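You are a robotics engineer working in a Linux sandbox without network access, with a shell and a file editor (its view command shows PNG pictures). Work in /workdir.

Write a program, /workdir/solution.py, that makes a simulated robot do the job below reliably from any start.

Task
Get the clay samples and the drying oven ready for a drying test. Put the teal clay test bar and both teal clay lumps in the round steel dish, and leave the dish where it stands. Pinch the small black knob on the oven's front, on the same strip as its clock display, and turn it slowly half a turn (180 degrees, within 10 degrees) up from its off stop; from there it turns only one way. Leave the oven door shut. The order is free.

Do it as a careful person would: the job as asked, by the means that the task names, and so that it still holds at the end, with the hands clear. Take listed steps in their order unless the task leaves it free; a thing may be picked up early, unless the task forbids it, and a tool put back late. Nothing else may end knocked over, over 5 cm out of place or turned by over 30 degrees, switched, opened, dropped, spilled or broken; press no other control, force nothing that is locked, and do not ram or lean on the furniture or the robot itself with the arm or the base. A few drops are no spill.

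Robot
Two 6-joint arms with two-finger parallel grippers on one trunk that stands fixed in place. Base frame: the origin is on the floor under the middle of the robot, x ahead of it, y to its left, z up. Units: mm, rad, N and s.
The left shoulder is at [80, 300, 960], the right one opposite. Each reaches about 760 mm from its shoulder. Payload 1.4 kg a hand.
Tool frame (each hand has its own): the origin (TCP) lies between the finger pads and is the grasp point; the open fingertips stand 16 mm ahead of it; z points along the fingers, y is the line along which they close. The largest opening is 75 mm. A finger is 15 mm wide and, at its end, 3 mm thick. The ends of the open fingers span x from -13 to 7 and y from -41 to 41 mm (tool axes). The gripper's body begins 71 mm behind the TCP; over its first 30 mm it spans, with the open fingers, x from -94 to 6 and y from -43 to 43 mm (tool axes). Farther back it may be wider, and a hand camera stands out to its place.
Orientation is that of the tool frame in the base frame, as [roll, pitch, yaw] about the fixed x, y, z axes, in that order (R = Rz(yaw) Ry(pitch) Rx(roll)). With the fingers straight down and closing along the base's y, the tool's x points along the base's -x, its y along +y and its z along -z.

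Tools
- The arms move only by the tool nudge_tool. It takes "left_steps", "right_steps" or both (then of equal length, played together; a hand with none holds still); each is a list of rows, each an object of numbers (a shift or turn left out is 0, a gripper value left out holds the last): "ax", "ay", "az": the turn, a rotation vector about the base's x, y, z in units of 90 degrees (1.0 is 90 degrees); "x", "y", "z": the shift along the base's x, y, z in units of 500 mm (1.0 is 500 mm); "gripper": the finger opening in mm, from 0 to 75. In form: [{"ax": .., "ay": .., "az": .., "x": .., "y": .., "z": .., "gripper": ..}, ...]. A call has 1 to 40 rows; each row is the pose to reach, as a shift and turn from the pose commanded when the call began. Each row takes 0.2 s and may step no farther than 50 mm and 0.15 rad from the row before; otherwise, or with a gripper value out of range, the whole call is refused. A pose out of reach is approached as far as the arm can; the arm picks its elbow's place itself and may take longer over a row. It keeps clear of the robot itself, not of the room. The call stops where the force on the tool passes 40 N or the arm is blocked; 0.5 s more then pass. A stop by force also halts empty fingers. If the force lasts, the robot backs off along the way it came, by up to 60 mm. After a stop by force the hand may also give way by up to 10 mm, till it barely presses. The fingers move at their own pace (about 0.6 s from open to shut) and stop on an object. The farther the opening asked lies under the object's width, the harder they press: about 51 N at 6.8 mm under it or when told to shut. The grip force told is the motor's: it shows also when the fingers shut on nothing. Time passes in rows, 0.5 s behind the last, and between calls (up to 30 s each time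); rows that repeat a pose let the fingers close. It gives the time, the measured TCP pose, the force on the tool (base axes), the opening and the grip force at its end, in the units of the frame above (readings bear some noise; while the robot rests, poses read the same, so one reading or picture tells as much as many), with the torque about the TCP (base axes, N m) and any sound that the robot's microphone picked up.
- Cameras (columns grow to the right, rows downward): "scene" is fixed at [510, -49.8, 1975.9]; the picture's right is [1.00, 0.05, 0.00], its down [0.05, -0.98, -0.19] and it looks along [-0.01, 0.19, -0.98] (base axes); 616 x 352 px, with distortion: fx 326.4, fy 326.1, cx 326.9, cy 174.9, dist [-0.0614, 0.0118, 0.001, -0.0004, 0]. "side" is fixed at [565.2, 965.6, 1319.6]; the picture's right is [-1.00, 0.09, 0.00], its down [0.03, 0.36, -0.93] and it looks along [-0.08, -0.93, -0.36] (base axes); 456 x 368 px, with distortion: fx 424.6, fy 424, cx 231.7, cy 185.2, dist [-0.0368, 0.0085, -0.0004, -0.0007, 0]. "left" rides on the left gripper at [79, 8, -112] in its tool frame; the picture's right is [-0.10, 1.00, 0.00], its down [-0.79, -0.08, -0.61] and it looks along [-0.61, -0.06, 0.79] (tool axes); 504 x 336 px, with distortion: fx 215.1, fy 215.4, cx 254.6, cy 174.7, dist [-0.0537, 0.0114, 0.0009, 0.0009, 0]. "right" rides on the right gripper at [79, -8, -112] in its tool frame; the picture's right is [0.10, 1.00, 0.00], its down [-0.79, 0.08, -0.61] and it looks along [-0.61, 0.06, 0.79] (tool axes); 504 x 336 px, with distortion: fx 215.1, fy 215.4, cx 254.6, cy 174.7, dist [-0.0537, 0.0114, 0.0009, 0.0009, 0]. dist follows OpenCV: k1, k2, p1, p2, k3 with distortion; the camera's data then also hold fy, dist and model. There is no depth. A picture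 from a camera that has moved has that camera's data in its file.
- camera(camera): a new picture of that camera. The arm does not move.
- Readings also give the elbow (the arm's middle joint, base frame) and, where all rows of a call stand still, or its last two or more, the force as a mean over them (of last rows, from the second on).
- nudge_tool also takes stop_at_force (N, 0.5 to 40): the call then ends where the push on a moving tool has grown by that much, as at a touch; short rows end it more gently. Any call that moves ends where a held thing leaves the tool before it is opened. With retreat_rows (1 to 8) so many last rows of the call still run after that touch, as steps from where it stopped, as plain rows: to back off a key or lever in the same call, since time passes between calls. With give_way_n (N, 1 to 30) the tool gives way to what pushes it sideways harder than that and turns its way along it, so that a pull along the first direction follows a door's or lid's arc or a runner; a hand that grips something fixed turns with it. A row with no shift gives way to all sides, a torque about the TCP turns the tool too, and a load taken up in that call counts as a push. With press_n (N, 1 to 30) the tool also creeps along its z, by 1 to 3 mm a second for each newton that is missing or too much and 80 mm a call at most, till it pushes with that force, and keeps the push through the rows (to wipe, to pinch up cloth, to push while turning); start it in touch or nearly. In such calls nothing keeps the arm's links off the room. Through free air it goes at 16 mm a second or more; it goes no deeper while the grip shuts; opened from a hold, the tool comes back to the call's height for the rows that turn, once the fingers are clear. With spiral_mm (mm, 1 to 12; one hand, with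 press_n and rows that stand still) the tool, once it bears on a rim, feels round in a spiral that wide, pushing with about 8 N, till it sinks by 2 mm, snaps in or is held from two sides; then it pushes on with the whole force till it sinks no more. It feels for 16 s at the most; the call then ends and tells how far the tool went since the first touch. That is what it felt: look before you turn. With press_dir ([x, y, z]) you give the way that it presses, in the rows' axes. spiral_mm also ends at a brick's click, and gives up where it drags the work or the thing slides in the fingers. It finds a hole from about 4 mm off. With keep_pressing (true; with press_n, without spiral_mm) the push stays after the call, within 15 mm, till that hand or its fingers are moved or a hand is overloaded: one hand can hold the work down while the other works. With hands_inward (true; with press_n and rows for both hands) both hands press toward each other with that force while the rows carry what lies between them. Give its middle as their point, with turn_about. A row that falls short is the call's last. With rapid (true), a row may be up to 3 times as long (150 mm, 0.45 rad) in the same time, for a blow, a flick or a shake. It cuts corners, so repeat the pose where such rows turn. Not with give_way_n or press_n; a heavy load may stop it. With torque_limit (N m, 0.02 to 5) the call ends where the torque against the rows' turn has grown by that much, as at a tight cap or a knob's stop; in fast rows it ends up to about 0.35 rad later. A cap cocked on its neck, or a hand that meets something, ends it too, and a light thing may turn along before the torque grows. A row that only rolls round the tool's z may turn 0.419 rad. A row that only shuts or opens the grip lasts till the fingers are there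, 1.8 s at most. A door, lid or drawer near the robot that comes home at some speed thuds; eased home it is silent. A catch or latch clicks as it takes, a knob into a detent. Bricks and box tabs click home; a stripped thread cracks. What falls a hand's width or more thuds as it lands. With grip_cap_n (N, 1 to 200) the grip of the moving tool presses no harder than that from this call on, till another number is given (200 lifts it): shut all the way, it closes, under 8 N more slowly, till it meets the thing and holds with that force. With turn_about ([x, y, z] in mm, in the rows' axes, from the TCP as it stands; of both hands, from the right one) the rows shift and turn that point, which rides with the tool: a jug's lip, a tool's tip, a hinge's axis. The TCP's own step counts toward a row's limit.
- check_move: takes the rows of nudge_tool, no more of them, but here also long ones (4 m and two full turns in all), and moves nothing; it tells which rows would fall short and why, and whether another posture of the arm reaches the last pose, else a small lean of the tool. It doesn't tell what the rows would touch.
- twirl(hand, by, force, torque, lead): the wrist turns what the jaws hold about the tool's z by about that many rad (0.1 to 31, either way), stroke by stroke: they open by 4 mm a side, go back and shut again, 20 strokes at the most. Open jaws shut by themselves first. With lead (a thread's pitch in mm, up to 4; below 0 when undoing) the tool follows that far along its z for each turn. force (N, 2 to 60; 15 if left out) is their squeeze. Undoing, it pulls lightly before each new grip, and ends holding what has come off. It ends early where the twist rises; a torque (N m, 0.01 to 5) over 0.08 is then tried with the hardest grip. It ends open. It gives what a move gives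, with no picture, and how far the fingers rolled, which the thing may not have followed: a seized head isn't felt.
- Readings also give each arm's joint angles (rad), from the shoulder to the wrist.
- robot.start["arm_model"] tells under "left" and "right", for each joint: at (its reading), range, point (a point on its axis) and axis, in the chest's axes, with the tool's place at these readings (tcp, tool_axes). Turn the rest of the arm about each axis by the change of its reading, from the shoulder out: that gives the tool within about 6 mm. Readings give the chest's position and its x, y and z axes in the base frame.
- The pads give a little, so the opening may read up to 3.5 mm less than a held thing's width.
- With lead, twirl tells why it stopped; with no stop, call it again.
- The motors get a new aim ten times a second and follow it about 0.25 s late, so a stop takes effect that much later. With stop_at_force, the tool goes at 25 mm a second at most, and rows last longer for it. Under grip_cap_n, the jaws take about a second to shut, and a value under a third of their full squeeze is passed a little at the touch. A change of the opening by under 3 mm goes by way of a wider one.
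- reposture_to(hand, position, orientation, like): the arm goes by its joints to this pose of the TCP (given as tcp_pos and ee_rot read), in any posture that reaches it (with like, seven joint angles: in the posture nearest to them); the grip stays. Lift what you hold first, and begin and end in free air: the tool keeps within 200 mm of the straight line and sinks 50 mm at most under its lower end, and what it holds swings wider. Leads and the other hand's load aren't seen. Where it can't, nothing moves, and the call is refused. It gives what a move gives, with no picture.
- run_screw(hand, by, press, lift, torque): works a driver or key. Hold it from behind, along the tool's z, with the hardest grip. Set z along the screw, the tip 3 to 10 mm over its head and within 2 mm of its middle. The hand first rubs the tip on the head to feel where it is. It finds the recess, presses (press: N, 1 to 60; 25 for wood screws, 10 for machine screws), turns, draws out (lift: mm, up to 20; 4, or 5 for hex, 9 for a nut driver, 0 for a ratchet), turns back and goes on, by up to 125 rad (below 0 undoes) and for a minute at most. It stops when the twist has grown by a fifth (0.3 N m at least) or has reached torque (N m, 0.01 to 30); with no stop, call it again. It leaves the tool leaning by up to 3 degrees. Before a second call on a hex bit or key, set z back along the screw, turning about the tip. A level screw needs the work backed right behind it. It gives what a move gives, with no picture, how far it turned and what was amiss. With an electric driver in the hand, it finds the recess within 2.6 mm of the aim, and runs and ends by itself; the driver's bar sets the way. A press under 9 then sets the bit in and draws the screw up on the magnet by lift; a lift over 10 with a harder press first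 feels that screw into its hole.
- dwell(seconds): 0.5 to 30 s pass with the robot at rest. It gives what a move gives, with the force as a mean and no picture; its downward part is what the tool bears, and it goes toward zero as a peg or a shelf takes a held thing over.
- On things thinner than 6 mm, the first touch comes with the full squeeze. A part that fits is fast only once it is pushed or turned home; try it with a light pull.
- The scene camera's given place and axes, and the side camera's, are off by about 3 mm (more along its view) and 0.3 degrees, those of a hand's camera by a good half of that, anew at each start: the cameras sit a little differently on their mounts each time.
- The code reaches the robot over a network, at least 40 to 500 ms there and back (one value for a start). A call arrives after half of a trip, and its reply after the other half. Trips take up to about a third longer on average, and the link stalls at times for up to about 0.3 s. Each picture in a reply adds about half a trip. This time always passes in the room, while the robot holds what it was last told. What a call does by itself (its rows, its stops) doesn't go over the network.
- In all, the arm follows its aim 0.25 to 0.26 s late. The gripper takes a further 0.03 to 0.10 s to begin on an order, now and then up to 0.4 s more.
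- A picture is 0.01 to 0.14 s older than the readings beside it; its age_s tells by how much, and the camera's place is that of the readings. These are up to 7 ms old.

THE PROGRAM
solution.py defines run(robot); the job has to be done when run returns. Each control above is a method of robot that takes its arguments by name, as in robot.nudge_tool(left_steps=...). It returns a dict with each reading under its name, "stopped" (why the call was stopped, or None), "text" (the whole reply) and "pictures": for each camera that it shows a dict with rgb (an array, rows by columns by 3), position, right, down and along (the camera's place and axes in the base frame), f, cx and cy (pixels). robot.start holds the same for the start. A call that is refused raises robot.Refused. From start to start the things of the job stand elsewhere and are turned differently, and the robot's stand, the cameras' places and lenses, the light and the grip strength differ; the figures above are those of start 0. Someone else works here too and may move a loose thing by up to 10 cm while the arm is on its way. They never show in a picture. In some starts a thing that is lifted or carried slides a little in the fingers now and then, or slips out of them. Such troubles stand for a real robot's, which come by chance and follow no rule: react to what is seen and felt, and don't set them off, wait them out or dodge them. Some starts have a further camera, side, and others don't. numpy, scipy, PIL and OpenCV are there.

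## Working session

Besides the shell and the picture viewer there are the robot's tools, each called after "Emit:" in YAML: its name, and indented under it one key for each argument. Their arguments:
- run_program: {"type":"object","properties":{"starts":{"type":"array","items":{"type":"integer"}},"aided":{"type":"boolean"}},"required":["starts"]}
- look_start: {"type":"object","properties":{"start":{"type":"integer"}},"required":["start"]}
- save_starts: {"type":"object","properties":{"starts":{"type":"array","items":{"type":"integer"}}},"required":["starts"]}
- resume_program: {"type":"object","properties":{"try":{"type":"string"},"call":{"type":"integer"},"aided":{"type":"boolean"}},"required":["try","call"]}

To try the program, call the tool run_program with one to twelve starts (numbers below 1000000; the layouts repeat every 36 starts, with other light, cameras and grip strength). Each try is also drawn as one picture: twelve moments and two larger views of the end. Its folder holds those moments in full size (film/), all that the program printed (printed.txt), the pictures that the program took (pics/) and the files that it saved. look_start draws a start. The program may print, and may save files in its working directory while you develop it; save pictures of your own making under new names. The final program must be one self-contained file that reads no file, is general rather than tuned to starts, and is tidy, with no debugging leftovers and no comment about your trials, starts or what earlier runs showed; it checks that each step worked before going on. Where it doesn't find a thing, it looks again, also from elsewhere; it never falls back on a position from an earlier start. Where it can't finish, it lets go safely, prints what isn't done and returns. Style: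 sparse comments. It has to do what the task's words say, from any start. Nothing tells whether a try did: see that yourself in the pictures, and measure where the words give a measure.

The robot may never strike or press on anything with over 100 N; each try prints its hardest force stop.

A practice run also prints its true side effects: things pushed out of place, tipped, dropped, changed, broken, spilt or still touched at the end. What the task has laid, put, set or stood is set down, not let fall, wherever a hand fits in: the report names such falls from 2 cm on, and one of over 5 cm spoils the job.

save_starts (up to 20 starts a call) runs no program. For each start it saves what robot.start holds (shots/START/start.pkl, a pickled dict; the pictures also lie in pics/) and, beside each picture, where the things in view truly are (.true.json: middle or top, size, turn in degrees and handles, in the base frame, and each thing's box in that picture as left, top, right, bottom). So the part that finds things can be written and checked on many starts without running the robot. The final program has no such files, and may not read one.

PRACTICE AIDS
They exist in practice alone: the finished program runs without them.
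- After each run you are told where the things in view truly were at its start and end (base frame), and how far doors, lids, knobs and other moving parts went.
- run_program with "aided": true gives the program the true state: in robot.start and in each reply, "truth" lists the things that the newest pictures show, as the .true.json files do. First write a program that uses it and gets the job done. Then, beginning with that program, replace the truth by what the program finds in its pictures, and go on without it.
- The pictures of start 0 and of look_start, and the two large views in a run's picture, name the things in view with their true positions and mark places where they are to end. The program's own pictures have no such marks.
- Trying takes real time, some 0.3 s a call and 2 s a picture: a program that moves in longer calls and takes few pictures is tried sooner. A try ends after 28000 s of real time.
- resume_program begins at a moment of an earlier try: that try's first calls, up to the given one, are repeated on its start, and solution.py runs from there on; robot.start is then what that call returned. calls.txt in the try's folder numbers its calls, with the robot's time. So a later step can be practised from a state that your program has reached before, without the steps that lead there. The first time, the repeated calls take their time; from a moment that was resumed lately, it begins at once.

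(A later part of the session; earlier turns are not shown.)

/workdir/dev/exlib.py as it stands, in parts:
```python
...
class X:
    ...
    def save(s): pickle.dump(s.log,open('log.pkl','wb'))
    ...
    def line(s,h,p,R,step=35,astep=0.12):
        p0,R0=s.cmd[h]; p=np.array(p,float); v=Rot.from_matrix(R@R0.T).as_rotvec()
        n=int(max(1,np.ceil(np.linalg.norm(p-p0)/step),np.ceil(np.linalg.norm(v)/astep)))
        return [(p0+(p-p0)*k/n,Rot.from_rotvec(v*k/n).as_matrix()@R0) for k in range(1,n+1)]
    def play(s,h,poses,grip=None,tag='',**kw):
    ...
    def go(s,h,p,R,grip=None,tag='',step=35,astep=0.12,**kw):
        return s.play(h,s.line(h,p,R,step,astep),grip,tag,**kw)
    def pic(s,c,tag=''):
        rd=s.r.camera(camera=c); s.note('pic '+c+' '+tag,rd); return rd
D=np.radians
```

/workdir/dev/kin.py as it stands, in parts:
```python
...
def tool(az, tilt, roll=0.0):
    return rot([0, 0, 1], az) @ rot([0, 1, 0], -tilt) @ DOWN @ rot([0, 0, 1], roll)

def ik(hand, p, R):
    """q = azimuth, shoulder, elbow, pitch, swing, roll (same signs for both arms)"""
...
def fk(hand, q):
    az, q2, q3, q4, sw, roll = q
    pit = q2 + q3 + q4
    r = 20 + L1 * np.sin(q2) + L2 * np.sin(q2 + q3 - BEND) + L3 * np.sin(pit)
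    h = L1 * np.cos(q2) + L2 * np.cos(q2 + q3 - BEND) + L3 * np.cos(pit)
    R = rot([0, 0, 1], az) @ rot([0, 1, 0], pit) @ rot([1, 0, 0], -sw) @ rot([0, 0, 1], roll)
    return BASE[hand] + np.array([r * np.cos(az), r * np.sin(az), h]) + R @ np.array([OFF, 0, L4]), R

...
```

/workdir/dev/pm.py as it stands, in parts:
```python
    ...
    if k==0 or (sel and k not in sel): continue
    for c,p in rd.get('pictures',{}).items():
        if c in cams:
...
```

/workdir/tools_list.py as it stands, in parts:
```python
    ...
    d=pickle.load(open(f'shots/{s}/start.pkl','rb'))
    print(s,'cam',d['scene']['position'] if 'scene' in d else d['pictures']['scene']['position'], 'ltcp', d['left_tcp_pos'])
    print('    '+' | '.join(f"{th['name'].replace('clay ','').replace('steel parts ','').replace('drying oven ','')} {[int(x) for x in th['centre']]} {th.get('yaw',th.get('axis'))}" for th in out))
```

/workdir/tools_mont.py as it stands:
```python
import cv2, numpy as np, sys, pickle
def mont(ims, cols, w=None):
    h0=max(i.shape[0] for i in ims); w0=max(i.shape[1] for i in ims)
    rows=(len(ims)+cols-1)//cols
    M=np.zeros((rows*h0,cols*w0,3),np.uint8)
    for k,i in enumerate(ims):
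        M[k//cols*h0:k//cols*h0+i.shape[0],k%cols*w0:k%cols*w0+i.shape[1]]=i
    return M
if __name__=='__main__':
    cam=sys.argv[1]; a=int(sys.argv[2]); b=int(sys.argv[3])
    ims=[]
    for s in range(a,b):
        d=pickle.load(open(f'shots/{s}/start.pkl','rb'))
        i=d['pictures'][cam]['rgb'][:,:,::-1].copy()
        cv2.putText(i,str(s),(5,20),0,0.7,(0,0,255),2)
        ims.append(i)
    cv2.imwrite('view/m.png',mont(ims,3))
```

View /workdir/view/z.png

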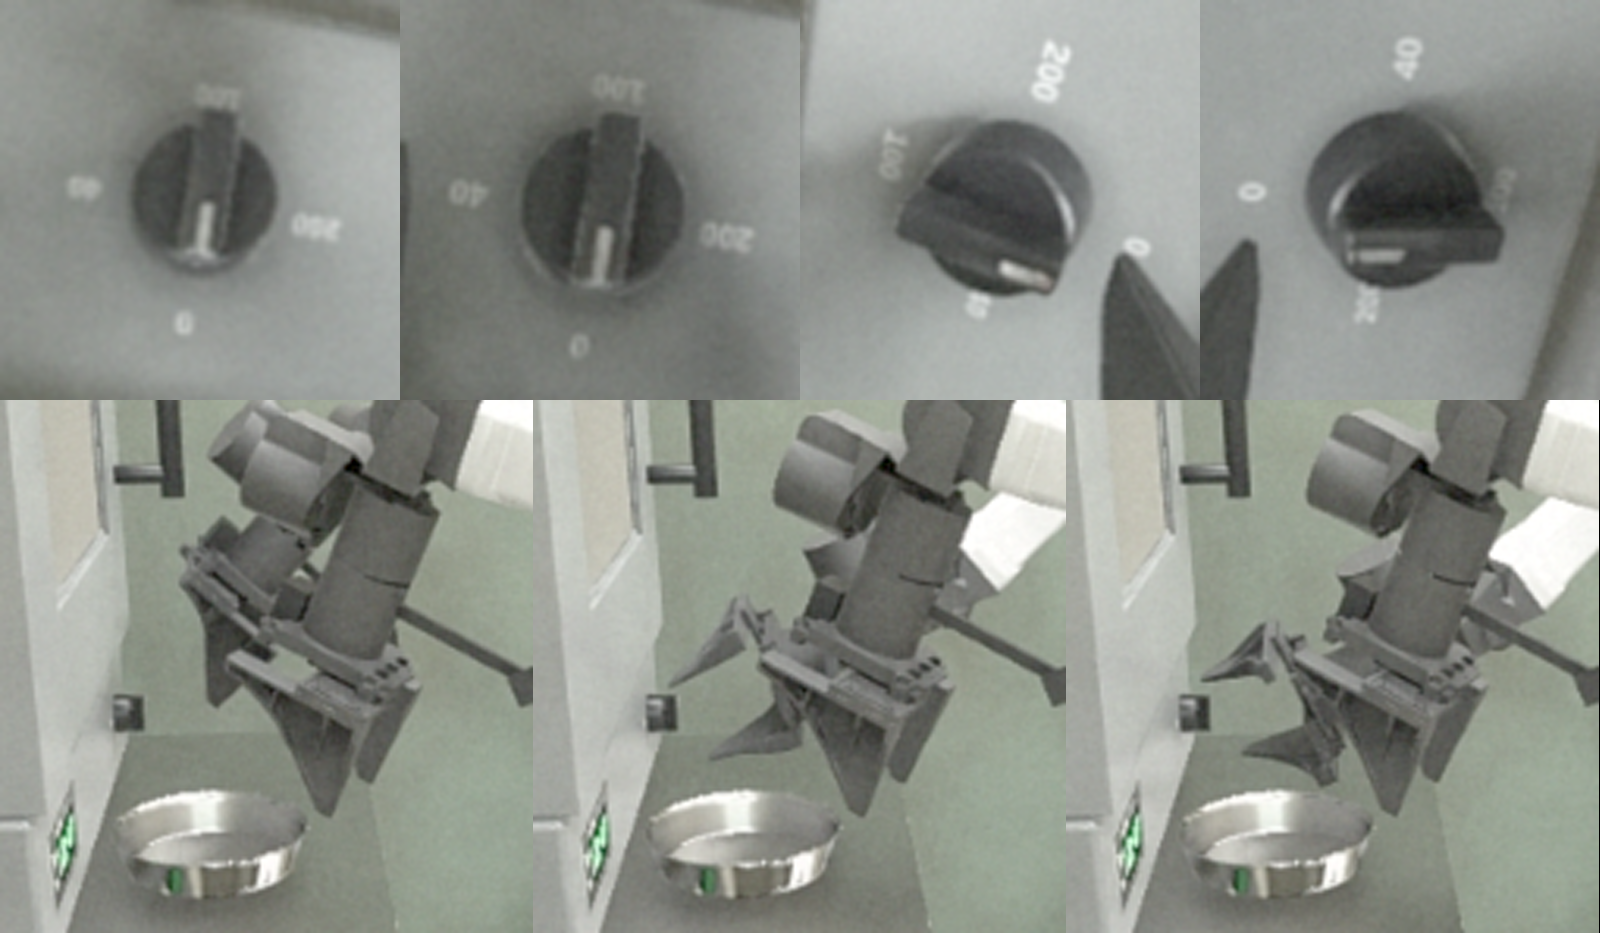

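```bash
cd /workdir; cat > dev/cam.py <<'E'
import numpy as np, cv2, pickle, json
def project(c,P):
    P=np.asarray(P,float)-c['position']
    z=P@c['along']; z=np.where(z>1,z,np.nan)
    x=(P@c['right'])/z; y=(P@c['down'])/z
    k1,k2,p1,p2,k3=c['dist']; r2=x*x+y*y
    g=1+r2*(k1+r2*(k2+r2*k3))
    xd=x*g+2*p1*x*y+p2*(r2+2*x*x); yd=y*g+p1*(r2+2*y*y)+2*p2*x*y
    return np.stack([c['f']*xd+c['cx'],c['fy']*yd+c['cy']],-1)
def rays(c,uv):
    K=np.array([[c['f'],0,c['cx']],[0,c['fy'],c['cy']],[0,0,1]])
    n=cv2.undistortPointsIter(np.asarray(uv,float).reshape(-1,1,2),K,np.asarray(c['dist'],float),None,None,(3,30,1e-9)).reshape(-1,2)
    d=n[:,:1]*c['right']+n[:,1:]*c['down']+c['along']
    return d/np.linalg.norm(d,axis=1)[:,None]
def sample(c,P,img=None):
    uv=np.nan_to_num(project(c,P),nan=-99).astype(np.float32)
    im=(c['rgb'] if img is None else img).astype(np.float32)
    o=cv2.remap(im,uv[...,0],uv[...,1],cv2.INTER_CUBIC,borderMode=cv2.BORDER_CONSTANT,borderValue=(np.nan,)*3)
    return o
def shot(s):
    d=pickle.load(open(f'/workdir/shots/{s}/start.pkl','rb'))
    T={}
    for c in ['scene','side','left','right']:
        try: j=json.load(open(f'/workdir/shots/{s}/pics/000_{c}.true.json'))
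        except FileNotFoundError: continue
        for th in j['things']: T[(th['name'],tuple(th['centre']))]=th
    T=list(T.values())
    return d,T
def oven_frame(T):
    k=[t for t in T if 'dial' in t['name']][0]
    a=np.array(k['axis']);a/=np.linalg.norm(a)
    R=np.array([a,np.cross([0,0,1],a),[0,0,1]]).T
    o=np.array(k['pivot']);o[2]=0
    return o,R
E
python3 - <<'E'
import sys; sys.path.insert(0,'/workdir/dev')
from cam import *
import warnings; warnings.simplefilter('ignore')
A=[];B=[]
U,V=np.meshgrid(np.arange(900,-250,-1.),np.arange(250,-300,-1.))
U2,Z2=np.meshgrid(np.arange(500,-150,-1.),np.arange(1450,860,-1.))
for s in range(40):
    d,T=shot(s); o,R=oven_frame(T); c=d['pictures']['scene']
    cp=(c['position']-o)@R
    P=np.stack([V,U,0*U+900],-1)@R.T+o
    A.append(sample(c,P).astype(np.float16))
    if cp[0]<-330:
        B.append(sample(c,np.stack([0*U2,U2,Z2],-1)@R.T+o).astype(np.float16))
def fin(L):
    L=np.array(L)
    return np.concatenate([np.nan_to_num(np.nanmedian(L[:,i:i+50].astype(np.float32),0)) for i in range(0,L.shape[1],50)]).clip(0,255).astype(np.uint8)[:,:,::-1].copy()
a=fin(A);b=fin(B)
for y in range(900,-250,-100): cv2.line(a,(900-y,0),(900-y,12),(0,0,255)); cv2.putText(a,str(y),(900-y,25),0,.4,(0,0,255))
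for x in range(250,-300,-50): cv2.line(a,(0,250-x),(12,250-x),(0,0,255)); cv2.putText(a,str(x),(14,250-x+4),0,.4,(0,0,255))
for y in range(500,-150,-50): cv2.line(b,(500-y,0),(500-y,12),(0,0,255)); cv2.putText(b,str(y),(500-y,25),0,.4,(0,0,255))
for z in range(1450,860,-50): cv2.line(b,(0,1450-z),(12,1450-z),(0,0,255)); cv2.putText(b,str(z),(14,1450-z+4),0,.4,(0,0,255))
M=np.zeros((a.shape[0]+b.shape[0],a.shape[1],3),np.uint8); M[:a.shape[0]]=a; M[a.shape[0]:,400:400+b.shape[1]]=b
cv2.imwrite('/workdir/view/z.png',M)
E
```

```text
(no output)
```

View /workdir/view/z.png

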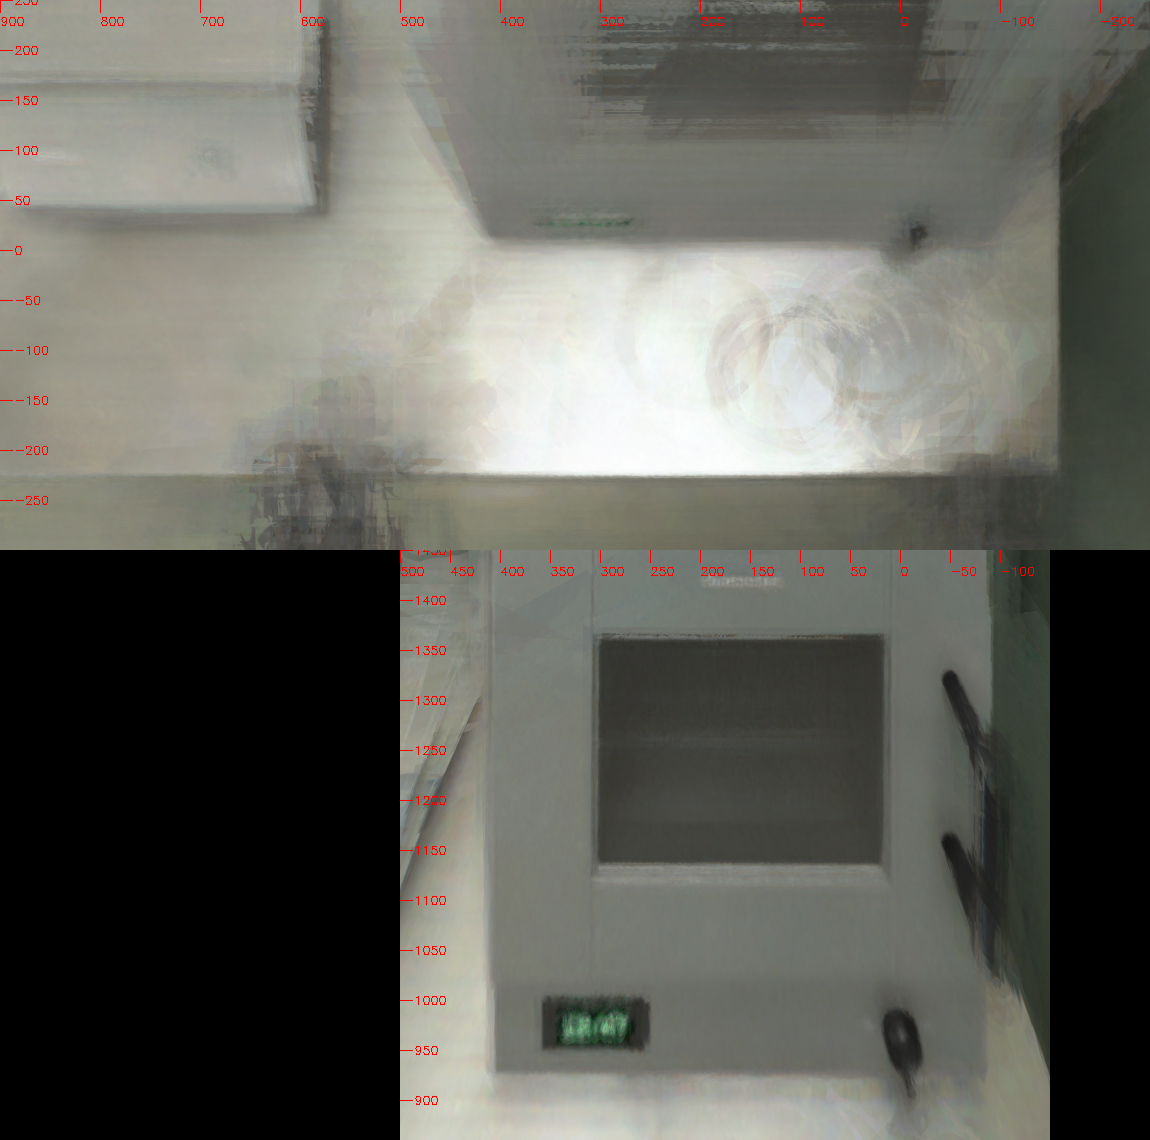

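```bash
cd /workdir; cat > dev/ov.py <<'E'
import sys; sys.path.insert(0,'/workdir/dev'); sys.path.insert(0,'/workdir')
from cam import *
from tools_mont import mont
def seg(a,b,n=40): return np.linspace(a,b,n)
def circ(c,r,u,v,n=60):
    t=np.linspace(0,2*np.pi,n)[:,None]; return np.array(c)+r*(np.cos(t)*np.array(u)+np.sin(t)*np.array(v))
def rect(x,y0,y1,z0,z1): return [seg([x,y0,z0],[x,y1,z0]),seg([x,y0,z1],[x,y1,z1]),seg([x,y0,z0],[x,y0,z1]),seg([x,y1,z0],[x,y1,z1])]
def model(T):
    o,R=oven_frame(T)
    L=[seg([-225,-159,900],[-225,900,900]),seg([-225,-159,900],[300,-159,900])]+rect(0,-85,405,928,1015)+rect(0,251,358,951,1003)+[circ([0,0,972],17,[0,1,0],[0,0,1]),circ([-16,0,972],17,[0,1,0],[0,0,1])]
    L=[l@R.T+o for l in L]
    for t in T:
        c=np.array(t['centre'])
        if 'dish' in t['name']: L.append(circ([c[0],c[1],942],74,[1,0,0],[0,1,0]))
        if 'lump' in t['name']: L.append(circ([c[0],c[1],c[2]+3],20,[1,0,0],[0,1,0]))
        if 'bar' in t['name']:
            a=np.radians(t['yaw']); u=np.array([np.cos(a),np.sin(a),0]); v=np.array([-u[1],u[0],0])
            for z in(-12.5,12.5): L.append(np.array([c+u*i*50+v*j*15+[0,0,z] for i,j in[(1,1),(1,-1),(-1,-1),(-1,1),(1,1)]]))
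    return L
def draw(c,L,s=1,col=(0,0,255)):
    im=cv2.resize(c['rgb'][:,:,::-1].copy(),None,fx=s,fy=s,interpolation=cv2.INTER_CUBIC)
    for l in L:
        uv=project(c,l); P=l-c['position']; ok=(P@c['along'])>0.45*np.linalg.norm(P,axis=1)
        for i in range(len(l)-1):
            if ok[i] and ok[i+1]: cv2.line(im,tuple((((uv[i]+.5)*s-.5)*16).astype(int)),tuple((((uv[i+1]+.5)*s-.5)*16).astype(int)),col,1,cv2.LINE_AA,4)
    return im
if __name__=='__main__':
    log=pickle.load(open(f'/workdir/runs/{sys.argv[1]}/log.pkl','rb'))
    _,T=shot(int(sys.argv[1].split('start')[1])%36)
    ims=[draw(p,model(T)) for k,(tag,rd) in enumerate(log) if k for c,p in rd.get('pictures',{}).items() if c in('left','right')]
    cv2.imwrite('/workdir/view/m.png',mont(ims,3))
E
python3 dev/ov.py 004_start0
```

```text
(no output)
```

View /workdir/view/m.png

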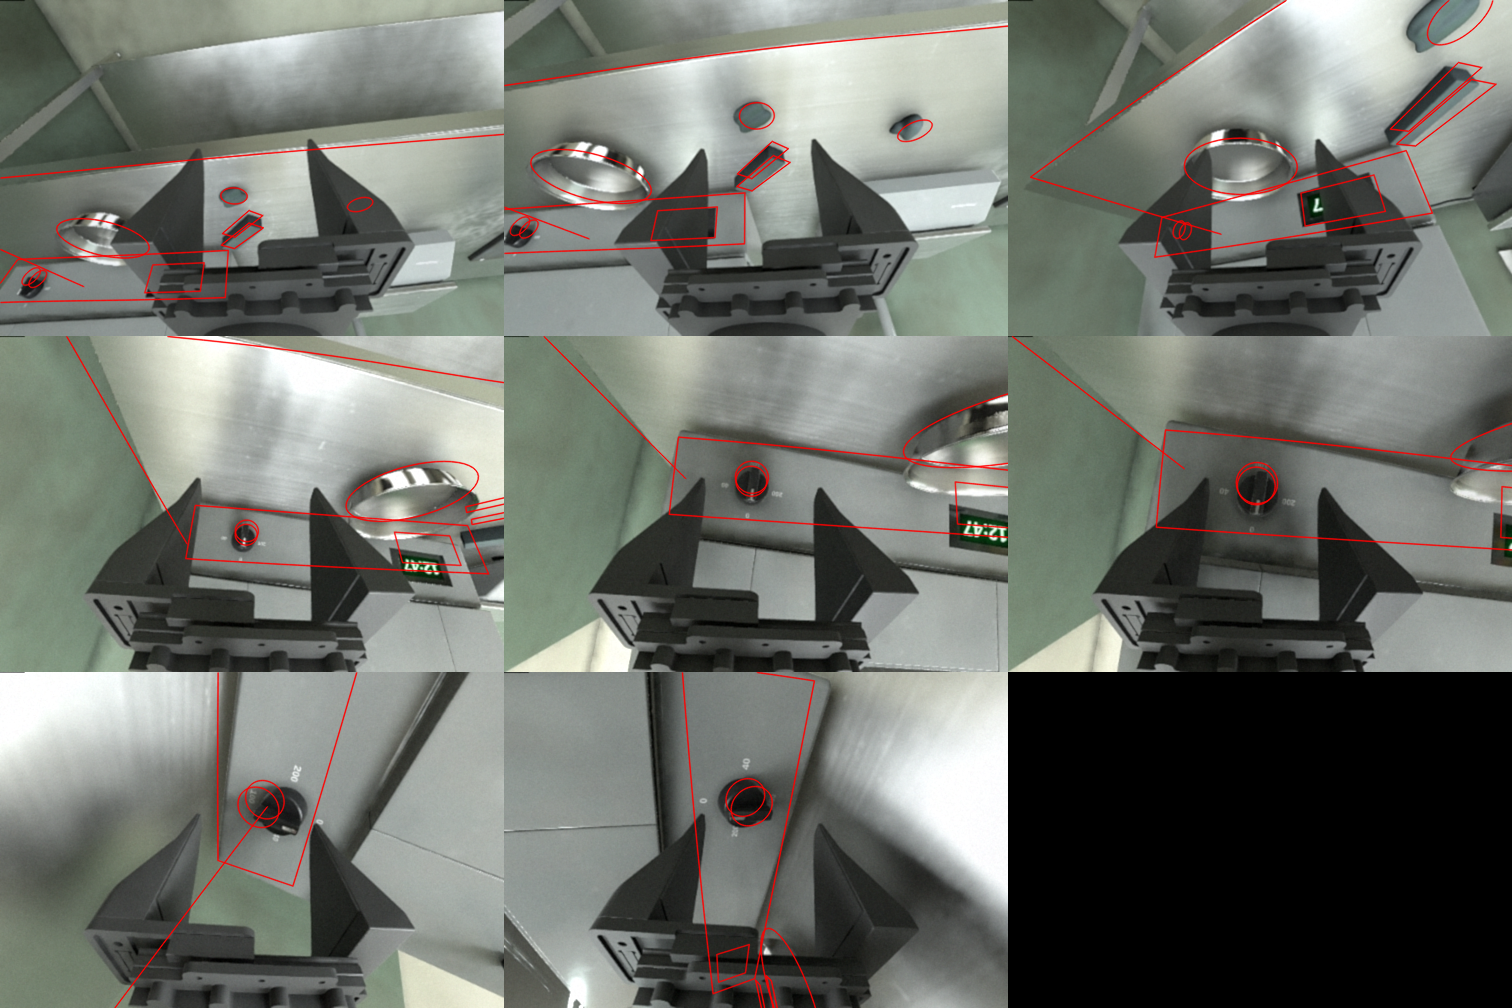

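```bash
cd /workdir; python3 - <<'E'
import sys; sys.path.insert(0,'/workdir/dev')
from cam import *
import warnings; warnings.simplefilter('ignore')
A=[];B=[];C=[]
U,V=np.meshgrid(np.arange(600,-900,-3.),np.arange(300,-1500,-3.))
X2,Z2=np.meshgrid(np.arange(150,-300,-.75),np.arange(1400,870,-.75))
for s in range(40):
    d,T=shot(s); o,R=oven_frame(T); c=d['pictures']['scene']
    A.append(sample(c,np.stack([V,U,0*U],-1)@R.T+o).astype(np.float16))
    c=d['pictures']['side']
    B.append(sample(c,np.stack([X2,0*X2+405,Z2],-1)@R.T+o).astype(np.float16))
    C.append(sample(c,np.stack([X2,0*X2-20,Z2],-1)@R.T+o).astype(np.float16))
def fin(L):
    L=np.array(L)
    return (255*(np.concatenate([np.nan_to_num(np.nanmedian(L[:,i:i+50].astype(np.float32),0)) for i in range(0,L.shape[1],50)]).clip(0,255)/255)**.7).astype(np.uint8)[:,:,::-1].copy()
a=fin(A);b=fin(B);c=fin(C)
for y in range(600,-900,-200): k=(600-y)//3; cv2.line(a,(k,0),(k,12),(0,0,255)); cv2.putText(a,str(y),(k,25),0,.4,(0,0,255))
for im in (b,c):
  for x in range(150,-300,-50): k=int((150-x)/.75); cv2.line(im,(k,0),(k,12),(0,0,255)); cv2.putText(im,str(x),(k,25),0,.4,(0,0,255))
  for z in range(1400,870,-50): k=int((1400-z)/.75); cv2.line(im,(0,k),(12,k),(0,0,255)); cv2.putText(im,str(z),(14,k+4),0,.4,(0,0,255))
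M=np.zeros((b.shape[0],a.shape[1]+2*b.shape[1],3),np.uint8); M[:a.shape[0],:a.shape[1]]=a; M[:,a.shape[1]:]=np.hstack([b,c])
cv2.imwrite('/workdir/view/z.png',M)
E
```

```text
(no output)
```

View /workdir/view/z.png

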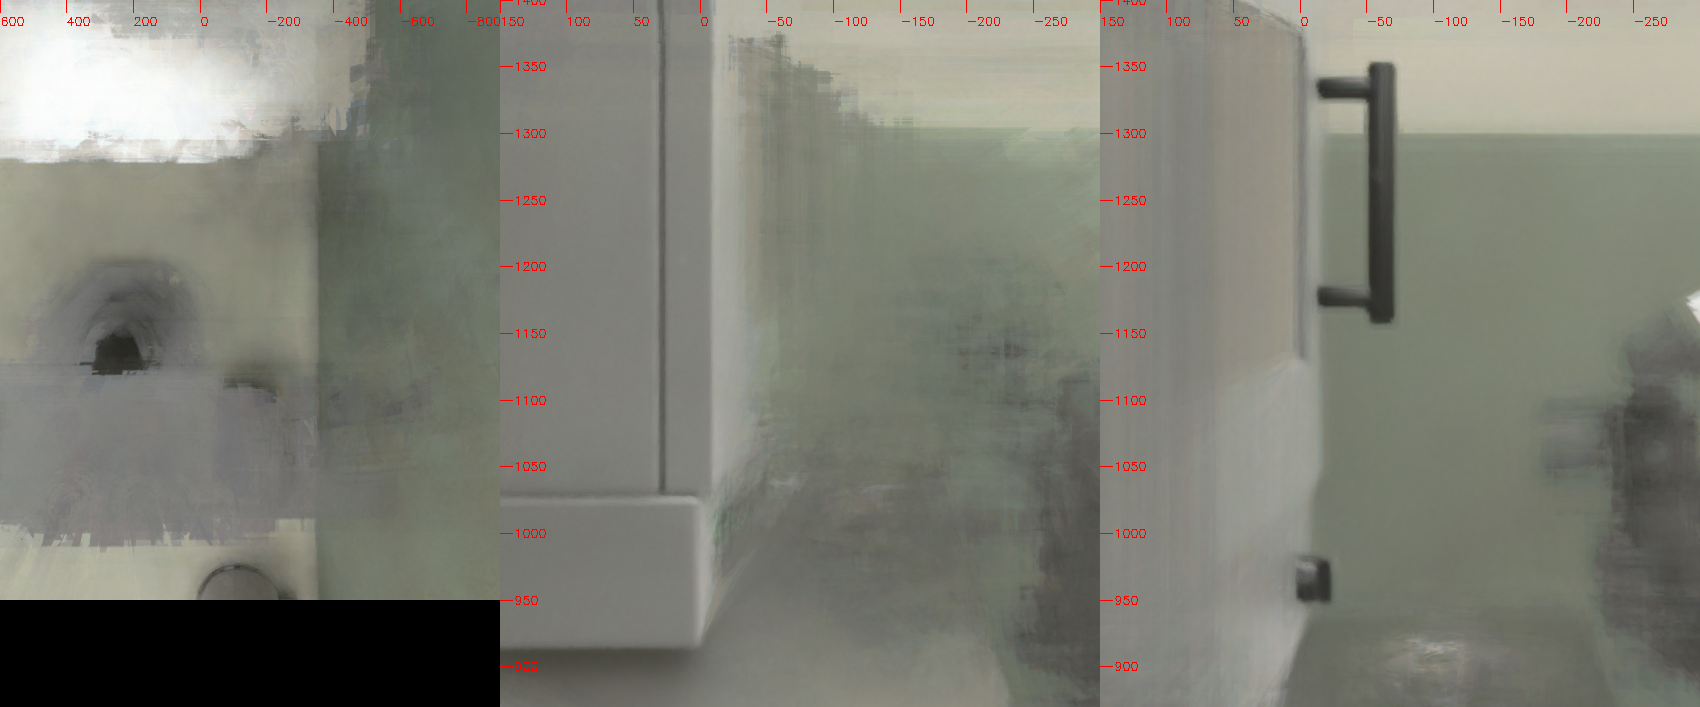

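```bash
cd /workdir; cat >> dev/exlib.py <<'E'
LO=np.array([-2.5,-1.53,0.3,-1.5,-1.5,-2.0]); HI=np.array([2.5,2.05,3.05,1.5,1.5,2.0])
def jmove(x,h,q1,grip=None,tag='',step=35,astep=0.12):
    q0=ik(h,*x.cmd[h]); n=1
    while True:
        ps=[fk(h,q0+(q1-q0)*k/n) for k in range(n+1)]
        if all(np.linalg.norm(a[0]-b[0])<step and Rot.from_matrix(a[1]@b[1].T).magnitude()<astep for a,b in zip(ps,ps[1:])): break
        n+=1
    return x.play(h,ps[1:],grip,tag)
E
cat > dev/ex2.py <<'E'
def run(robot):
    x=X(robot)
    rng=np.random.default_rng(int(robot.start['left_tcp_pos'][0]*10))
    try:
        for h,y in (('right',-300),('left',300)):
            x.go(h,[400,y,1030],tool(0,D(15)),tag='up')
        for h,(y0,y1),home in (('right',(-300,60),-330),('left',(-50,400),350)):
            for i in range(16):
                while True:
                    p=np.array([rng.uniform(480,610),rng.uniform(y0,y1),rng.uniform(1005,1060)])
                    tgt=np.array([715,rng.uniform(-150,150) if h=='right' else rng.uniform(0,250)])
                    az=np.arctan2(tgt[1]-p[1],tgt[0]-p[0]+150)
                    R=tool(az,D(rng.uniform(25,60)),D(rng.uniform(-60,60)))
                    q=ik(h,p,R)
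                    if q is not None and (q>LO).all() and (q<HI).all() and q[2]>0.6: break
                jmove(x,h,q,grip=75 if i%2 else 0)
                x.pic(h)
            jmove(x,h,ik(h,np.array([400,home,1030.]),tool(0,D(15))),grip=75)
    finally:
        x.save()
E
cat dev/kin.py dev/exlib.py dev/ex2.py > solution.py
```

```text
(no output)
```

Emit:
run_program:
  starts: [0,1,3,10]
  aided: true

```text
start 0: the program ran to its end; ended at 105 s after 68 calls; force stops 0; side effects: none; picture: runs/005_start0/film.png
truly, at the start (base frame, mm): clay test bar middle [668.0, 248.0, 912.0], turned -40.0 degrees; steel parts dish middle [623.0, 13.0, 921.0], turned -36.0 degrees; clay lump middle [560.0, 253.0, 909.0], turned -79.0 degrees; clay lump middle [607.0, 454.0, 910.0], turned 19.0 degrees; drying oven heat dial middle [704.0, -190.0, 972.0], turned to 0.0 degrees (shut 0.0, open 270.0); bench scale tare button middle [776.0, 470.0, 964.0], slid to -0.0 (shut 0.0, open 2.0)
truly, at the end (base frame, mm): clay test bar middle [668.0, 248.0, 912.0], turned -40.0 degrees; steel parts dish middle [623.0, 13.0, 921.0], turned -36.0 degrees; clay lump middle [560.0, 253.0, 909.0], turned -79.0 degrees; clay lump middle [607.0, 454.0, 910.0], turned 19.0 degrees; drying oven heat dial middle [704.0, -190.0, 972.0], turned to 0.0 degrees (shut 0.0, open 270.0); bench scale tare button middle [776.0, 470.0, 964.0], slid to -0.0 (shut 0.0, open 2.0)
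truly, parts that move: drying oven heat dial turns from 0 (shut) to 270 (open) degrees: 0 at the start, 0 to 0 on the way, 0 at the end; bench scale tare button slides from 0 (shut) to 2 (open) mm: -0 at the start, -0 to -0 on the way, -0 at the end; drying oven door turns from 0 (shut) to 110 (open) degrees: 0 at the start, 0 to 0 on the way, 0 at the end
1.3, 1.3] M [0.04, 0.15, -0.07] w 0.0 34.4 stop None []
 left t 56.5 p [ 528.3   61.9 1012.1] err [0.262 0.434 6.181] [-0.764 -0.373  0.064] F [4.2, -3.2, 3.2] M [0.03, 0.08, 0.05] w 74.9 0.0 stop None []
 left t 59.8 p [ 488.   361.9 1034.7] err [ 4.046  0.847 -2.507] [0.205 0.344 0.262] F [4.6, 1.0, 2.1] M [0.09, -0.06, 0.05] w 0.0 39.5 stop None []
 left t 62.5 p [ 581.9  390.6 1019.1] err [-0.913 -0.706  2.084] [ 0.418 -0.207  0.303] F [-9.9, -4.7, -2.3] M [0.03, 0.07, 0.01] w 74.9 0.0 stop None []
 left t 64.0 p [ 551.   339.2 1029.9] err [ 0.891  1.92  -2.556] [-0.179  0.004 -0.413] F [8.9, 3.9, 4.3] M [-0.05, 0.04, -0.09] w 0.0 39.1 stop None []
 left t 67.6 p [ 490.7  185.3 1028.5] err [ 3.617 -1.253 -4.031] [-0.341 -0.041 -0.418] F [5.9, -1.7, 0.7] M [-0.03, -0.02, -0.07] w 74.9 0.1 stop None []
 left t 71.2 p [ 534.7  336.  1028.6] err [-2.695  0.254  1.898] [ 0.435 -0.147  0.105] F [-10.6, -3.1, -5.5] M [0.05, -0.04, 0.06] w 0.0 39.5 stop None []
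 left t 73.2 p [ 546.   302.5 1031.7] err [ 3.939 -0.063 -3.018] [ 0.049  0.712 -0.235] F [8.4, 1.1, 3.9] M [0.02, 0.1, -0.06] w 74.9 0.0 stop None []
 left t 76.2 p [ 528.2  232.4 1013.7] err [ 1.161  1.879 -4.716] [ 0.324  0.691 -0.153] F [8.7, 0.9, 2.7] M [0.02, 0.13, -0.04] w 0.0 37.5 stop None []
 left t 79.0 p [ 506.1  155.6 1019. ] err [0.198 1.807 1.075] [-0.53  -0.246 -0.344] F [-9.7, 5.0, -5.2] M [-0.08, -0.03, -0.05] w 74.5 0.0 stop None []
 left t 82.0 p [ 551.7  128.3 1017.6] err [ 2.015 -0.545 -7.334] [0.033 1.227 0.061] F [7.3, -2.5, 2.5] M [-0.03, 0.09, -0.04] w 0.0 39.2 stop None []
 left t 85.3 p [ 504.1  385.7 1011.2] err [ 1.05   1.29  -2.051] [ 0.483  0.042 -0.222] F [-4.2, -2.3, -3.0] M [0.1, -0.02, 0.09] w 74.5 0.0 stop None []
 left t 87.7 p [ 567.9  239.1 1044.6] err [ 2.695  0.348 -6.432] [ 0.151  0.724 -0.463] F [0.5, 0.4, -0.8] M [-0.01, 0.01, -0.06] w 0.0 39.4 stop None []
 left t 92.1 p [ 489.7  331.2 1010.9] err [ 1.054 -0.654 -2.328] [-0.149  0.697  0.245] F [5.2, 0.4, 1.8] M [-0.01, 0.07, 0.05] w 74.9 0.0 stop None []
 left t 96.1 p [ 504.   307.8 1048.3] err [-1.083 -2.474  1.695] [ 0.143 -0.476 -0.506] F [0.0, -0.4, 0.4] M [-0.04, -0.01, -0.11] w 0.0 38.9 stop None []
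 left t 100.4 p [ 536.5  248.8 1020.7] err [ 1.053  0.448 -3.63 ] [-0.238  0.796  0.149] F [5.9, 0.0, 1.5] M [-0.07, 0.11, -0.01] w 74.9 0.0 stop None []
 left t 104.6 p [ 400.4  348.1 1031.1] err [ 0.4 -1.9  1.1] [-0.089 -0.298 -0.402] F [-5.8, -0.8, -4.7] M [-0.04, -0.08, -0.09] w 74.9 0.1 stop None []

start 1: the program ran to its end; ended at 88 s after 68 calls; force stops 0; side effects: none; picture: runs/005_start1/film.png
truly, at the start (base frame, mm): clay test bar middle [646.0, 100.0, 912.0], turned -179.0 degrees; steel parts dish middle [584.0, -72.0, 921.0], turned 19.0 degrees; clay lump middle [641.0, 193.0, 909.0], turned 32.0 degrees; clay lump middle [565.0, 203.0, 910.0], turned 156.0 degrees; drying oven heat dial middle [704.0, -190.0, 972.0], turned to 0.0 degrees (shut 0.0, open 270.0); bench scale tare button middle [776.0, 470.0, 964.0], slid to -0.0 (shut 0.0, open 2.0)
truly, at the end (base frame, mm): clay test bar middle [646.0, 100.0, 912.0], turned -179.0 degrees; steel parts dish middle [584.0, -72.0, 921.0], turned 19.0 degrees; clay lump middle [641.0, 193.0, 909.0], turned 32.0 degrees; clay lump middle [565.0, 203.0, 910.0], turned 156.0 degrees; drying oven heat dial middle [704.0, -190.0, 972.0], turned to 0.0 degrees (shut 0.0, open 270.0); bench scale tare button middle [776.0, 470.0, 964.0], slid to -0.0 (shut 0.0, open 2.0)
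truly, parts that move: drying oven heat dial turns from 0 (shut) to 270 (open) degrees: 0 at the start, 0 to 0 on the way, 0 at the end; bench scale tare button slides from 0 (shut) to 2 (open) mm: -0 at the start, -0 to -0 on the way, -0 at the end; drying oven door turns from 0 (shut) to 110 (open) degrees: 0 at the start, 0 to 0 on the way, 0 at the end
2.3, -2.6] M [-0.08, -0.01, 0.0] w 0.0 46.1 stop None []
 left t 50.4 p [ 594.2  385.9 1058.4] err [-0.929  0.175  3.106] [ 0.512 -0.162  0.476] F [-9.0, -5.6, -5.5] M [0.09, -0.04, 0.06] w 75.0 0.0 stop None []
 left t 52.6 p [ 505.2  281.  1039.3] err [ 0.093  0.815 -1.999] [-0.114  0.628 -0.343] F [8.2, 1.4, 3.8] M [-0.02, 0.1, -0.08] w 0.0 44.0 stop None []
 left t 54.4 p [ 604.5  295.9 1046.8] err [-1.404  0.624  2.056] [0.469 0.026 0.307] F [-11.1, -3.1, -4.5] M [0.03, -0.02, 0.11] w 75.0 0.0 stop None []
 left t 57.0 p [ 514.5   81.2 1030.5] err [ 2.426  1.993 -5.166] [ 0.502  0.778 -0.524] F [2.7, -1.3, 0.9] M [-0.02, 0.04, -0.15] w 0.0 44.5 stop None []
 left t 59.2 p [ 503.   220.2 1005.5] err [ 3.139  0.382 -2.287] [ 0.457 -0.14  -0.198] F [8.4, -1.7, 2.5] M [0.1, -0.02, -0.01] w 75.0 0.1 stop None []
 left t 62.2 p [ 605.1  230.2 1028.2] err [ 0.357 -0.499  4.069] [ 0.093 -0.378  0.057] F [6.7, -0.3, 3.8] M [0.0, 0.13, -0.01] w 0.0 41.4 stop None []
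 left t 65.3 p [ 488.   106.2 1019.2] err [ 3.63  -2.99  -2.766] [-0.001  0.408 -0.288] F [8.3, -4.6, 2.3] M [-0.05, 0.06, -0.11] w 75.0 0.0 stop None []
 left t 68.0 p [ 548.1  311.5 1030.5] err [-0.167  2.056  4.217] [ 0.447 -0.486  0.273] F [-11.4, -2.9, -5.2] M [0.03, -0.04, 0.12] w 0.0 43.6 stop None []
 left t 71.0 p [ 518.   220.9 1033.2] err [ 0.927  0.195 -3.854] [ 0.094  0.703 -0.465] F [3.9, 0.2, 1.3] M [0.0, 0.02, -0.07] w 74.4 0.0 stop None []
 left t 75.1 p [ 490.3  241.6 1019.4] err [ 0.829  0.027 -3.811] [0.225 0.639 0.399] F [-1.3, -0.4, -0.1] M [0.0, 0.01, 0.07] w 0.0 41.0 stop None []
 left t 78.8 p [ 509.7  149.1 1038. ] err [-0.425  1.486  0.343] [-0.355 -0.085 -0.523] F [-8.1, 6.1, -6.0] M [-0.09, -0.05, -0.1] w 74.6 0.0 stop None []
 left t 80.8 p [ 549.4  243.4 1023.6] err [ 2.333 -1.088 -5.869] [0.209 0.708 0.368] F [5.6, -1.3, 3.4] M [0.0, 0.11, 0.06] w 0.0 45.6 stop None []
 left t 82.7 p [ 607.3  187.3 1028.5] err [-0.9    0.14   3.453] [-0.006 -0.658  0.319] F [-10.2, 0.3, -4.5] M [0.02, -0.07, 0.07] w 75.0 0.1 stop None []
 left t 84.5 p [ 494.1  297.6 1052.8] err [ 2.448 -0.892 -2.582] [-0.394  0.698 -0.015] F [5.9, 1.2, 3.0] M [-0.03, 0.12, 0.07] w 0.0 44.4 stop None []
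 left t 86.0 p [ 536.   224.8 1002.6] err [-0.891 -0.408 -2.435] [ 0.071  0.55  -0.307] F [-4.8, 0.8, -0.3] M [0.02, 0.1, -0.12] w 75.0 0.1 stop None []
 left t 88.2 p [ 400.1  348.5 1024.6] err [ 0.1 -1.5 -5.4] [-0.476  0.676 -0.148] F [-1.1, -1.1, -4.5] M [-0.01, -0.04, 0.02] w 75.0 0.1 stop None []

start 3: the program ran to its end; ended at 121 s after 68 calls; force stops 0; side effects: none; picture: runs/005_start3/film.png
truly, at the start (base frame, mm): clay test bar middle [583.0, 104.0, 912.0], turned -157.0 degrees; steel parts dish middle [581.0, -92.0, 921.0], turned -20.0 degrees; clay lump middle [655.0, 350.0, 909.0], turned 9.0 degrees; clay lump middle [667.0, 223.0, 910.0], turned 109.0 degrees; drying oven heat dial middle [704.0, -190.0, 972.0], turned to 0.0 degrees (shut 0.0, open 270.0); bench scale tare button middle [776.0, 470.0, 964.0], slid to -0.0 (shut 0.0, open 2.0)
truly, at the end (base frame, mm): clay test bar middle [583.0, 104.0, 912.0], turned -157.0 degrees; steel parts dish middle [581.0, -92.0, 921.0], turned -20.0 degrees; clay lump middle [655.0, 350.0, 909.0], turned 9.0 degrees; clay lump middle [667.0, 223.0, 910.0], turned 109.0 degrees; drying oven heat dial middle [704.0, -190.0, 972.0], turned to 0.0 degrees (shut 0.0, open 270.0); bench scale tare button middle [776.0, 470.0, 964.0], slid to -0.0 (shut 0.0, open 2.0)
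truly, parts that move: drying oven heat dial turns from 0 (shut) to 270 (open) degrees: 0 at the start, 0 to 0 on the way, 0 at the end; bench scale tare button slides from 0 (shut) to 2 (open) mm: -0 at the start, -0 to -0 on the way, -0 at the end; drying oven door turns from 0 (shut) to 110 (open) degrees: 0 at the start, 0 to 0 on the way, 0 at the end
.0, -3.0, -4.5] M [0.03, 0.07, 0.07] w 0.0 39.2 stop None []
 left t 65.5 p [ 587.7  313.4 1032.5] err [-2.671  0.851  1.822] [ 0.115 -0.003 -0.249] F [-11.1, -0.5, -5.6] M [-0.02, 0.02, -0.14] w 74.8 0.0 stop None []
 left t 68.2 p [ 550.7  311.5 1022.4] err [ 2.661  0.032 -2.023] [0.176 0.316 0.285] F [9.7, 0.7, 4.2] M [0.02, 0.08, 0.09] w 0.0 40.8 stop None []
 left t 70.2 p [ 543.6  270.7 1040.8] err [ 1.434 -0.427 -2.325] [-0.352  0.446 -0.448] F [7.1, 0.4, 4.2] M [-0.04, 0.12, -0.02] w 74.5 0.0 stop None []
 left t 73.2 p [ 491.3  231.4 1028.4] err [ 1.216  1.559 -2.393] [ 0.082  0.778 -0.029] F [2.5, 0.4, 0.9] M [0.0, 0.01, -0.05] w 0.0 38.2 stop None []
 left t 77.5 p [ 488.8   64.1 1041.2] err [-1.402  0.897  2.532] [-0.469 -0.092 -0.182] F [-4.1, 4.0, -2.6] M [-0.02, 0.07, -0.1] w 74.5 0.1 stop None []
 left t 81.8 p [ 607.6  251.8 1024.5] err [-1.042 -0.484  5.008] [-0.055 -0.151  0.555] F [0.8, 0.3, 0.6] M [0.02, 0.07, 0.09] w 0.0 40.4 stop None []
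 left t 86.1 p [ 547.6  361.7 1033.3] err [-0.303 -1.615  0.32 ] [-0.468 -0.217  0.014] F [-9.6, -3.0, -6.4] M [-0.02, -0.04, 0.09] w 74.5 0.1 stop None []
 left t 90.8 p [ 538.8  149.3 1036.6] err [-1.908  0.806  3.506] [-0.137  0.098 -0.313] F [-11.4, 5.3, -5.6] M [-0.04, -0.07, -0.09] w 0.0 40.9 stop None []
 left t 93.9 p [ 519.7   58.4 1055.8] err [-0.098  0.475 -1.521] [ 0.108  0.562 -0.504] F [-6.0, 6.6, -5.5] M [-0.09, -0.02, -0.06] w 75.0 0.2 stop None []
 left t 98.0 p [ 558.9  154.9 1045.7] err [ 0.33  -0.101 -4.032] [0.474 0.453 0.58 ] F [5.6, -3.4, 2.3] M [0.0, 0.06, 0.09] w 0.0 40.3 stop None []
 left t 103.0 p [ 514.    25.8 1024.3] err [0.277 1.358 3.068] [ 0.173 -0.595 -0.091] F [-9.7, 7.1, -6.0] M [0.04, -0.07, -0.04] w 74.8 0.1 stop None []
 left t 106.3 p [ 592.4   22.3 1037.7] err [ 2.078 -0.075 -5.882] [ 0.074  0.988 -0.031] F [6.3, -4.0, 1.8] M [-0.1, 0.08, -0.03] w 0.0 36.8 stop None []
 left t 111.2 p [ 494.9  319.8 1048.7] err [ 3.336 -0.422 -3.098] [ 0.336 -0.312  0.218] F [4.8, 0.0, 2.6] M [0.07, -0.04, 0.08] w 75.0 0.0 stop None []
 left t 114.2 p [ 536.3  269.9 1001.6] err [ 1.073  0.586 -3.598] [ 0.009  0.754 -0.318] F [8.9, 0.8, 3.2] M [0.02, 0.1, -0.11] w 0.0 39.2 stop None []
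 left t 117.8 p [ 535.   164.6 1039.1] err [0.109 0.755 1.319] [-0.182 -0.201 -0.315] F [-8.7, 3.9, -5.3] M [-0.01, -0.1, -0.11] w 75.0 0.0 stop None []
 left t 121.2 p [ 401.2  351.5 1028.6] err [ 1.2  1.5 -1.4] [0.199 0.103 0.202] F [5.7, 0.4, 3.1] M [0.07, 0.05, 0.09] w 75.0 0.1 stop None []

start 10: the program ran to its end; ended at 90 s after 68 calls; force stops 0; side effects: none; picture: runs/005_start10/film.png
truly, at the start (base frame, mm): clay test bar middle [524.0, 119.0, 912.0], turned -143.0 degrees; steel parts dish middle [585.0, -75.0, 921.0], turned 160.0 degrees; clay lump middle [616.0, 245.0, 909.0], turned 103.0 degrees; clay lump middle [667.0, 224.0, 910.0], turned -86.0 degrees; drying oven heat dial middle [704.0, -190.0, 972.0], turned to 0.0 degrees (shut 0.0, open 270.0); bench scale tare button middle [776.0, 470.0, 964.0], slid to -0.0 (shut 0.0, open 2.0)
truly, at the end (base frame, mm): clay test bar middle [524.0, 119.0, 912.0], turned -143.0 degrees; steel parts dish middle [585.0, -75.0, 921.0], turned 160.0 degrees; clay lump middle [616.0, 245.0, 909.0], turned 103.0 degrees; clay lump middle [667.0, 224.0, 910.0], turned -86.0 degrees; drying oven heat dial middle [704.0, -190.0, 972.0], turned to 0.0 degrees (shut 0.0, open 270.0); bench scale tare button middle [776.0, 470.0, 964.0], slid to -0.0 (shut 0.0, open 2.0)
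truly, parts that move: drying oven heat dial turns from 0 (shut) to 270 (open) degrees: 0 at the start, 0 to 0 on the way, 0 at the end; bench scale tare button slides from 0 (shut) to 2 (open) mm: -0 at the start, -0 to -0 on the way, -0 at the end; drying oven door turns from 0 (shut) to 110 (open) degrees: 0 at the start, 0 to 0 on the way, 0 at the end
 -0.116] F [0.3, -1.5, 1.8] M [0.1, 0.12, -0.01] w 0.0 40.5 stop None []
 left t 52.3 p [ 601.3  121.8 1050.2] err [-1.629 -3.931  3.321] [-0.601 -0.289 -0.516] F [-10.2, 6.3, -4.8] M [-0.06, -0.01, -0.06] w 74.9 0.0 stop None []
 left t 54.3 p [ 593.6  130.2 1016.4] err [-0.109 -2.445 -5.191] [ 0.205  0.375 -0.017] F [-5.1, 1.8, -2.9] M [-0.05, -0.05, -0.05] w 0.0 41.3 stop None []
 left t 57.1 p [ 531.1  315.  1034.5] err [ 2.196  1.176 -4.107] [0.421 0.438 0.234] F [4.4, 0.8, 0.5] M [0.1, -0.04, -0.01] w 74.9 0.1 stop None []
 left t 60.4 p [ 513.1  104.8 1015.8] err [-1.055 -0.142  1.271] [-0.526 -0.177  0.289] F [-6.8, 5.1, -3.3] M [-0.15, -0.02, -0.01] w 0.0 38.6 stop None []
 left t 62.9 p [ 511.1  236.6 1004.6] err [ 0.772  0.426 -2.716] [0.44  0.57  0.484] F [5.2, -1.7, 1.6] M [0.04, 0.01, 0.03] w 74.9 0.1 stop None []
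 left t 65.0 p [ 601.5  283.7 1007.9] err [-1.8    0.096  2.235] [0.336 0.001 0.279] F [-6.7, -2.0, -1.6] M [0.02, -0.07, 0.07] w 0.0 42.0 stop None []
 left t 67.1 p [ 509.3  281.  1056. ] err [ 2.969  1.017 -1.243] [-0.062 -0.068  0.021] F [7.0, 1.6, 3.5] M [-0.02, 0.09, 0.03] w 74.5 0.1 stop None []
 left t 69.4 p [ 521.1  272.2 1048.9] err [-0.557  1.138  1.119] [-0.261 -0.363 -0.268] F [0.5, 0.5, -0.2] M [-0.03, 0.04, -0.08] w 0.0 41.5 stop None []
 left t 71.5 p [ 571.   364.1 1059. ] err [-3.189 -1.208  1.708] [0.106 0.238 0.523] F [0.8, -0.3, 1.1] M [0.06, 0.12, 0.05] w 74.9 0.0 stop None []
 left t 73.9 p [ 603.1  159.9 1043.4] err [0.745 0.492 3.978] [-0.37  -0.724 -0.228] F [8.3, 0.1, 4.8] M [0.02, 0.08, -0.07] w 0.0 39.6 stop None []
 left t 76.6 p [ 563.7  180.  1023.1] err [ 1.195  1.045 -4.76 ] [ 0.242  0.59  -0.346] F [6.2, -1.7, 2.2] M [0.08, 0.09, -0.05] w 74.9 0.1 stop None []
 left t 78.7 p [ 522.6   60.8 1007.2] err [ 1.351  2.239 -5.061] [0.844 0.883 0.05 ] F [2.8, -1.4, 0.3] M [0.07, 0.07, 0.01] w 0.0 44.4 stop None []
 left t 81.0 p [ 483.6  138.  1046.9] err [-1.791 -1.476  2.209] [-0.138 -0.577 -0.057] F [-7.1, 4.2, -4.1] M [-0.05, -0.11, -0.01] w 74.5 0.1 stop None []
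 left t 83.3 p [ 509.2   85.7 1023.5] err [1.073 2.219 2.617] [-0.151 -0.432  0.42 ] F [4.6, -4.3, 2.9] M [0.1, 0.03, 0.01] w 0.0 42.6 stop None []
 left t 86.5 p [ 600.8  219.  1020.1] err [ 0.878 -1.381 -6.411] [0.205 0.858 0.284] F [10.2, -2.6, 4.0] M [0.07, 0.12, 0.09] w 74.5 0.0 stop None []
 left t 90.0 p [ 403.   347.7 1028. ] err [ 3.  -2.3 -2. ] [-0.09  -0.298 -0.631] F [6.7, 0.0, 4.7] M [-0.03, -0.02, -0.05] w 74.5 0.0 stop None []
```

```bash
cd /workdir; python3 - <<'E'
import sys; sys.path.insert(0,'/workdir/dev')
from ov import *
ims=[]
for s in (0,1,3,10):
    log=pickle.load(open(f'/workdir/runs/005_start{s}/log.pkl','rb'))
    _,T=shot(s)
    P=[p for k,(tag,rd) in enumerate(log) if k for c,p in rd.get('pictures',{}).items() if c in('left','right')]
    ims+=[draw(P[i],model(T)) for i in (1,4,18,21)]
cv2.imwrite('/workdir/view/m.png',mont(ims,4))
E
```

```text
(no output)
```

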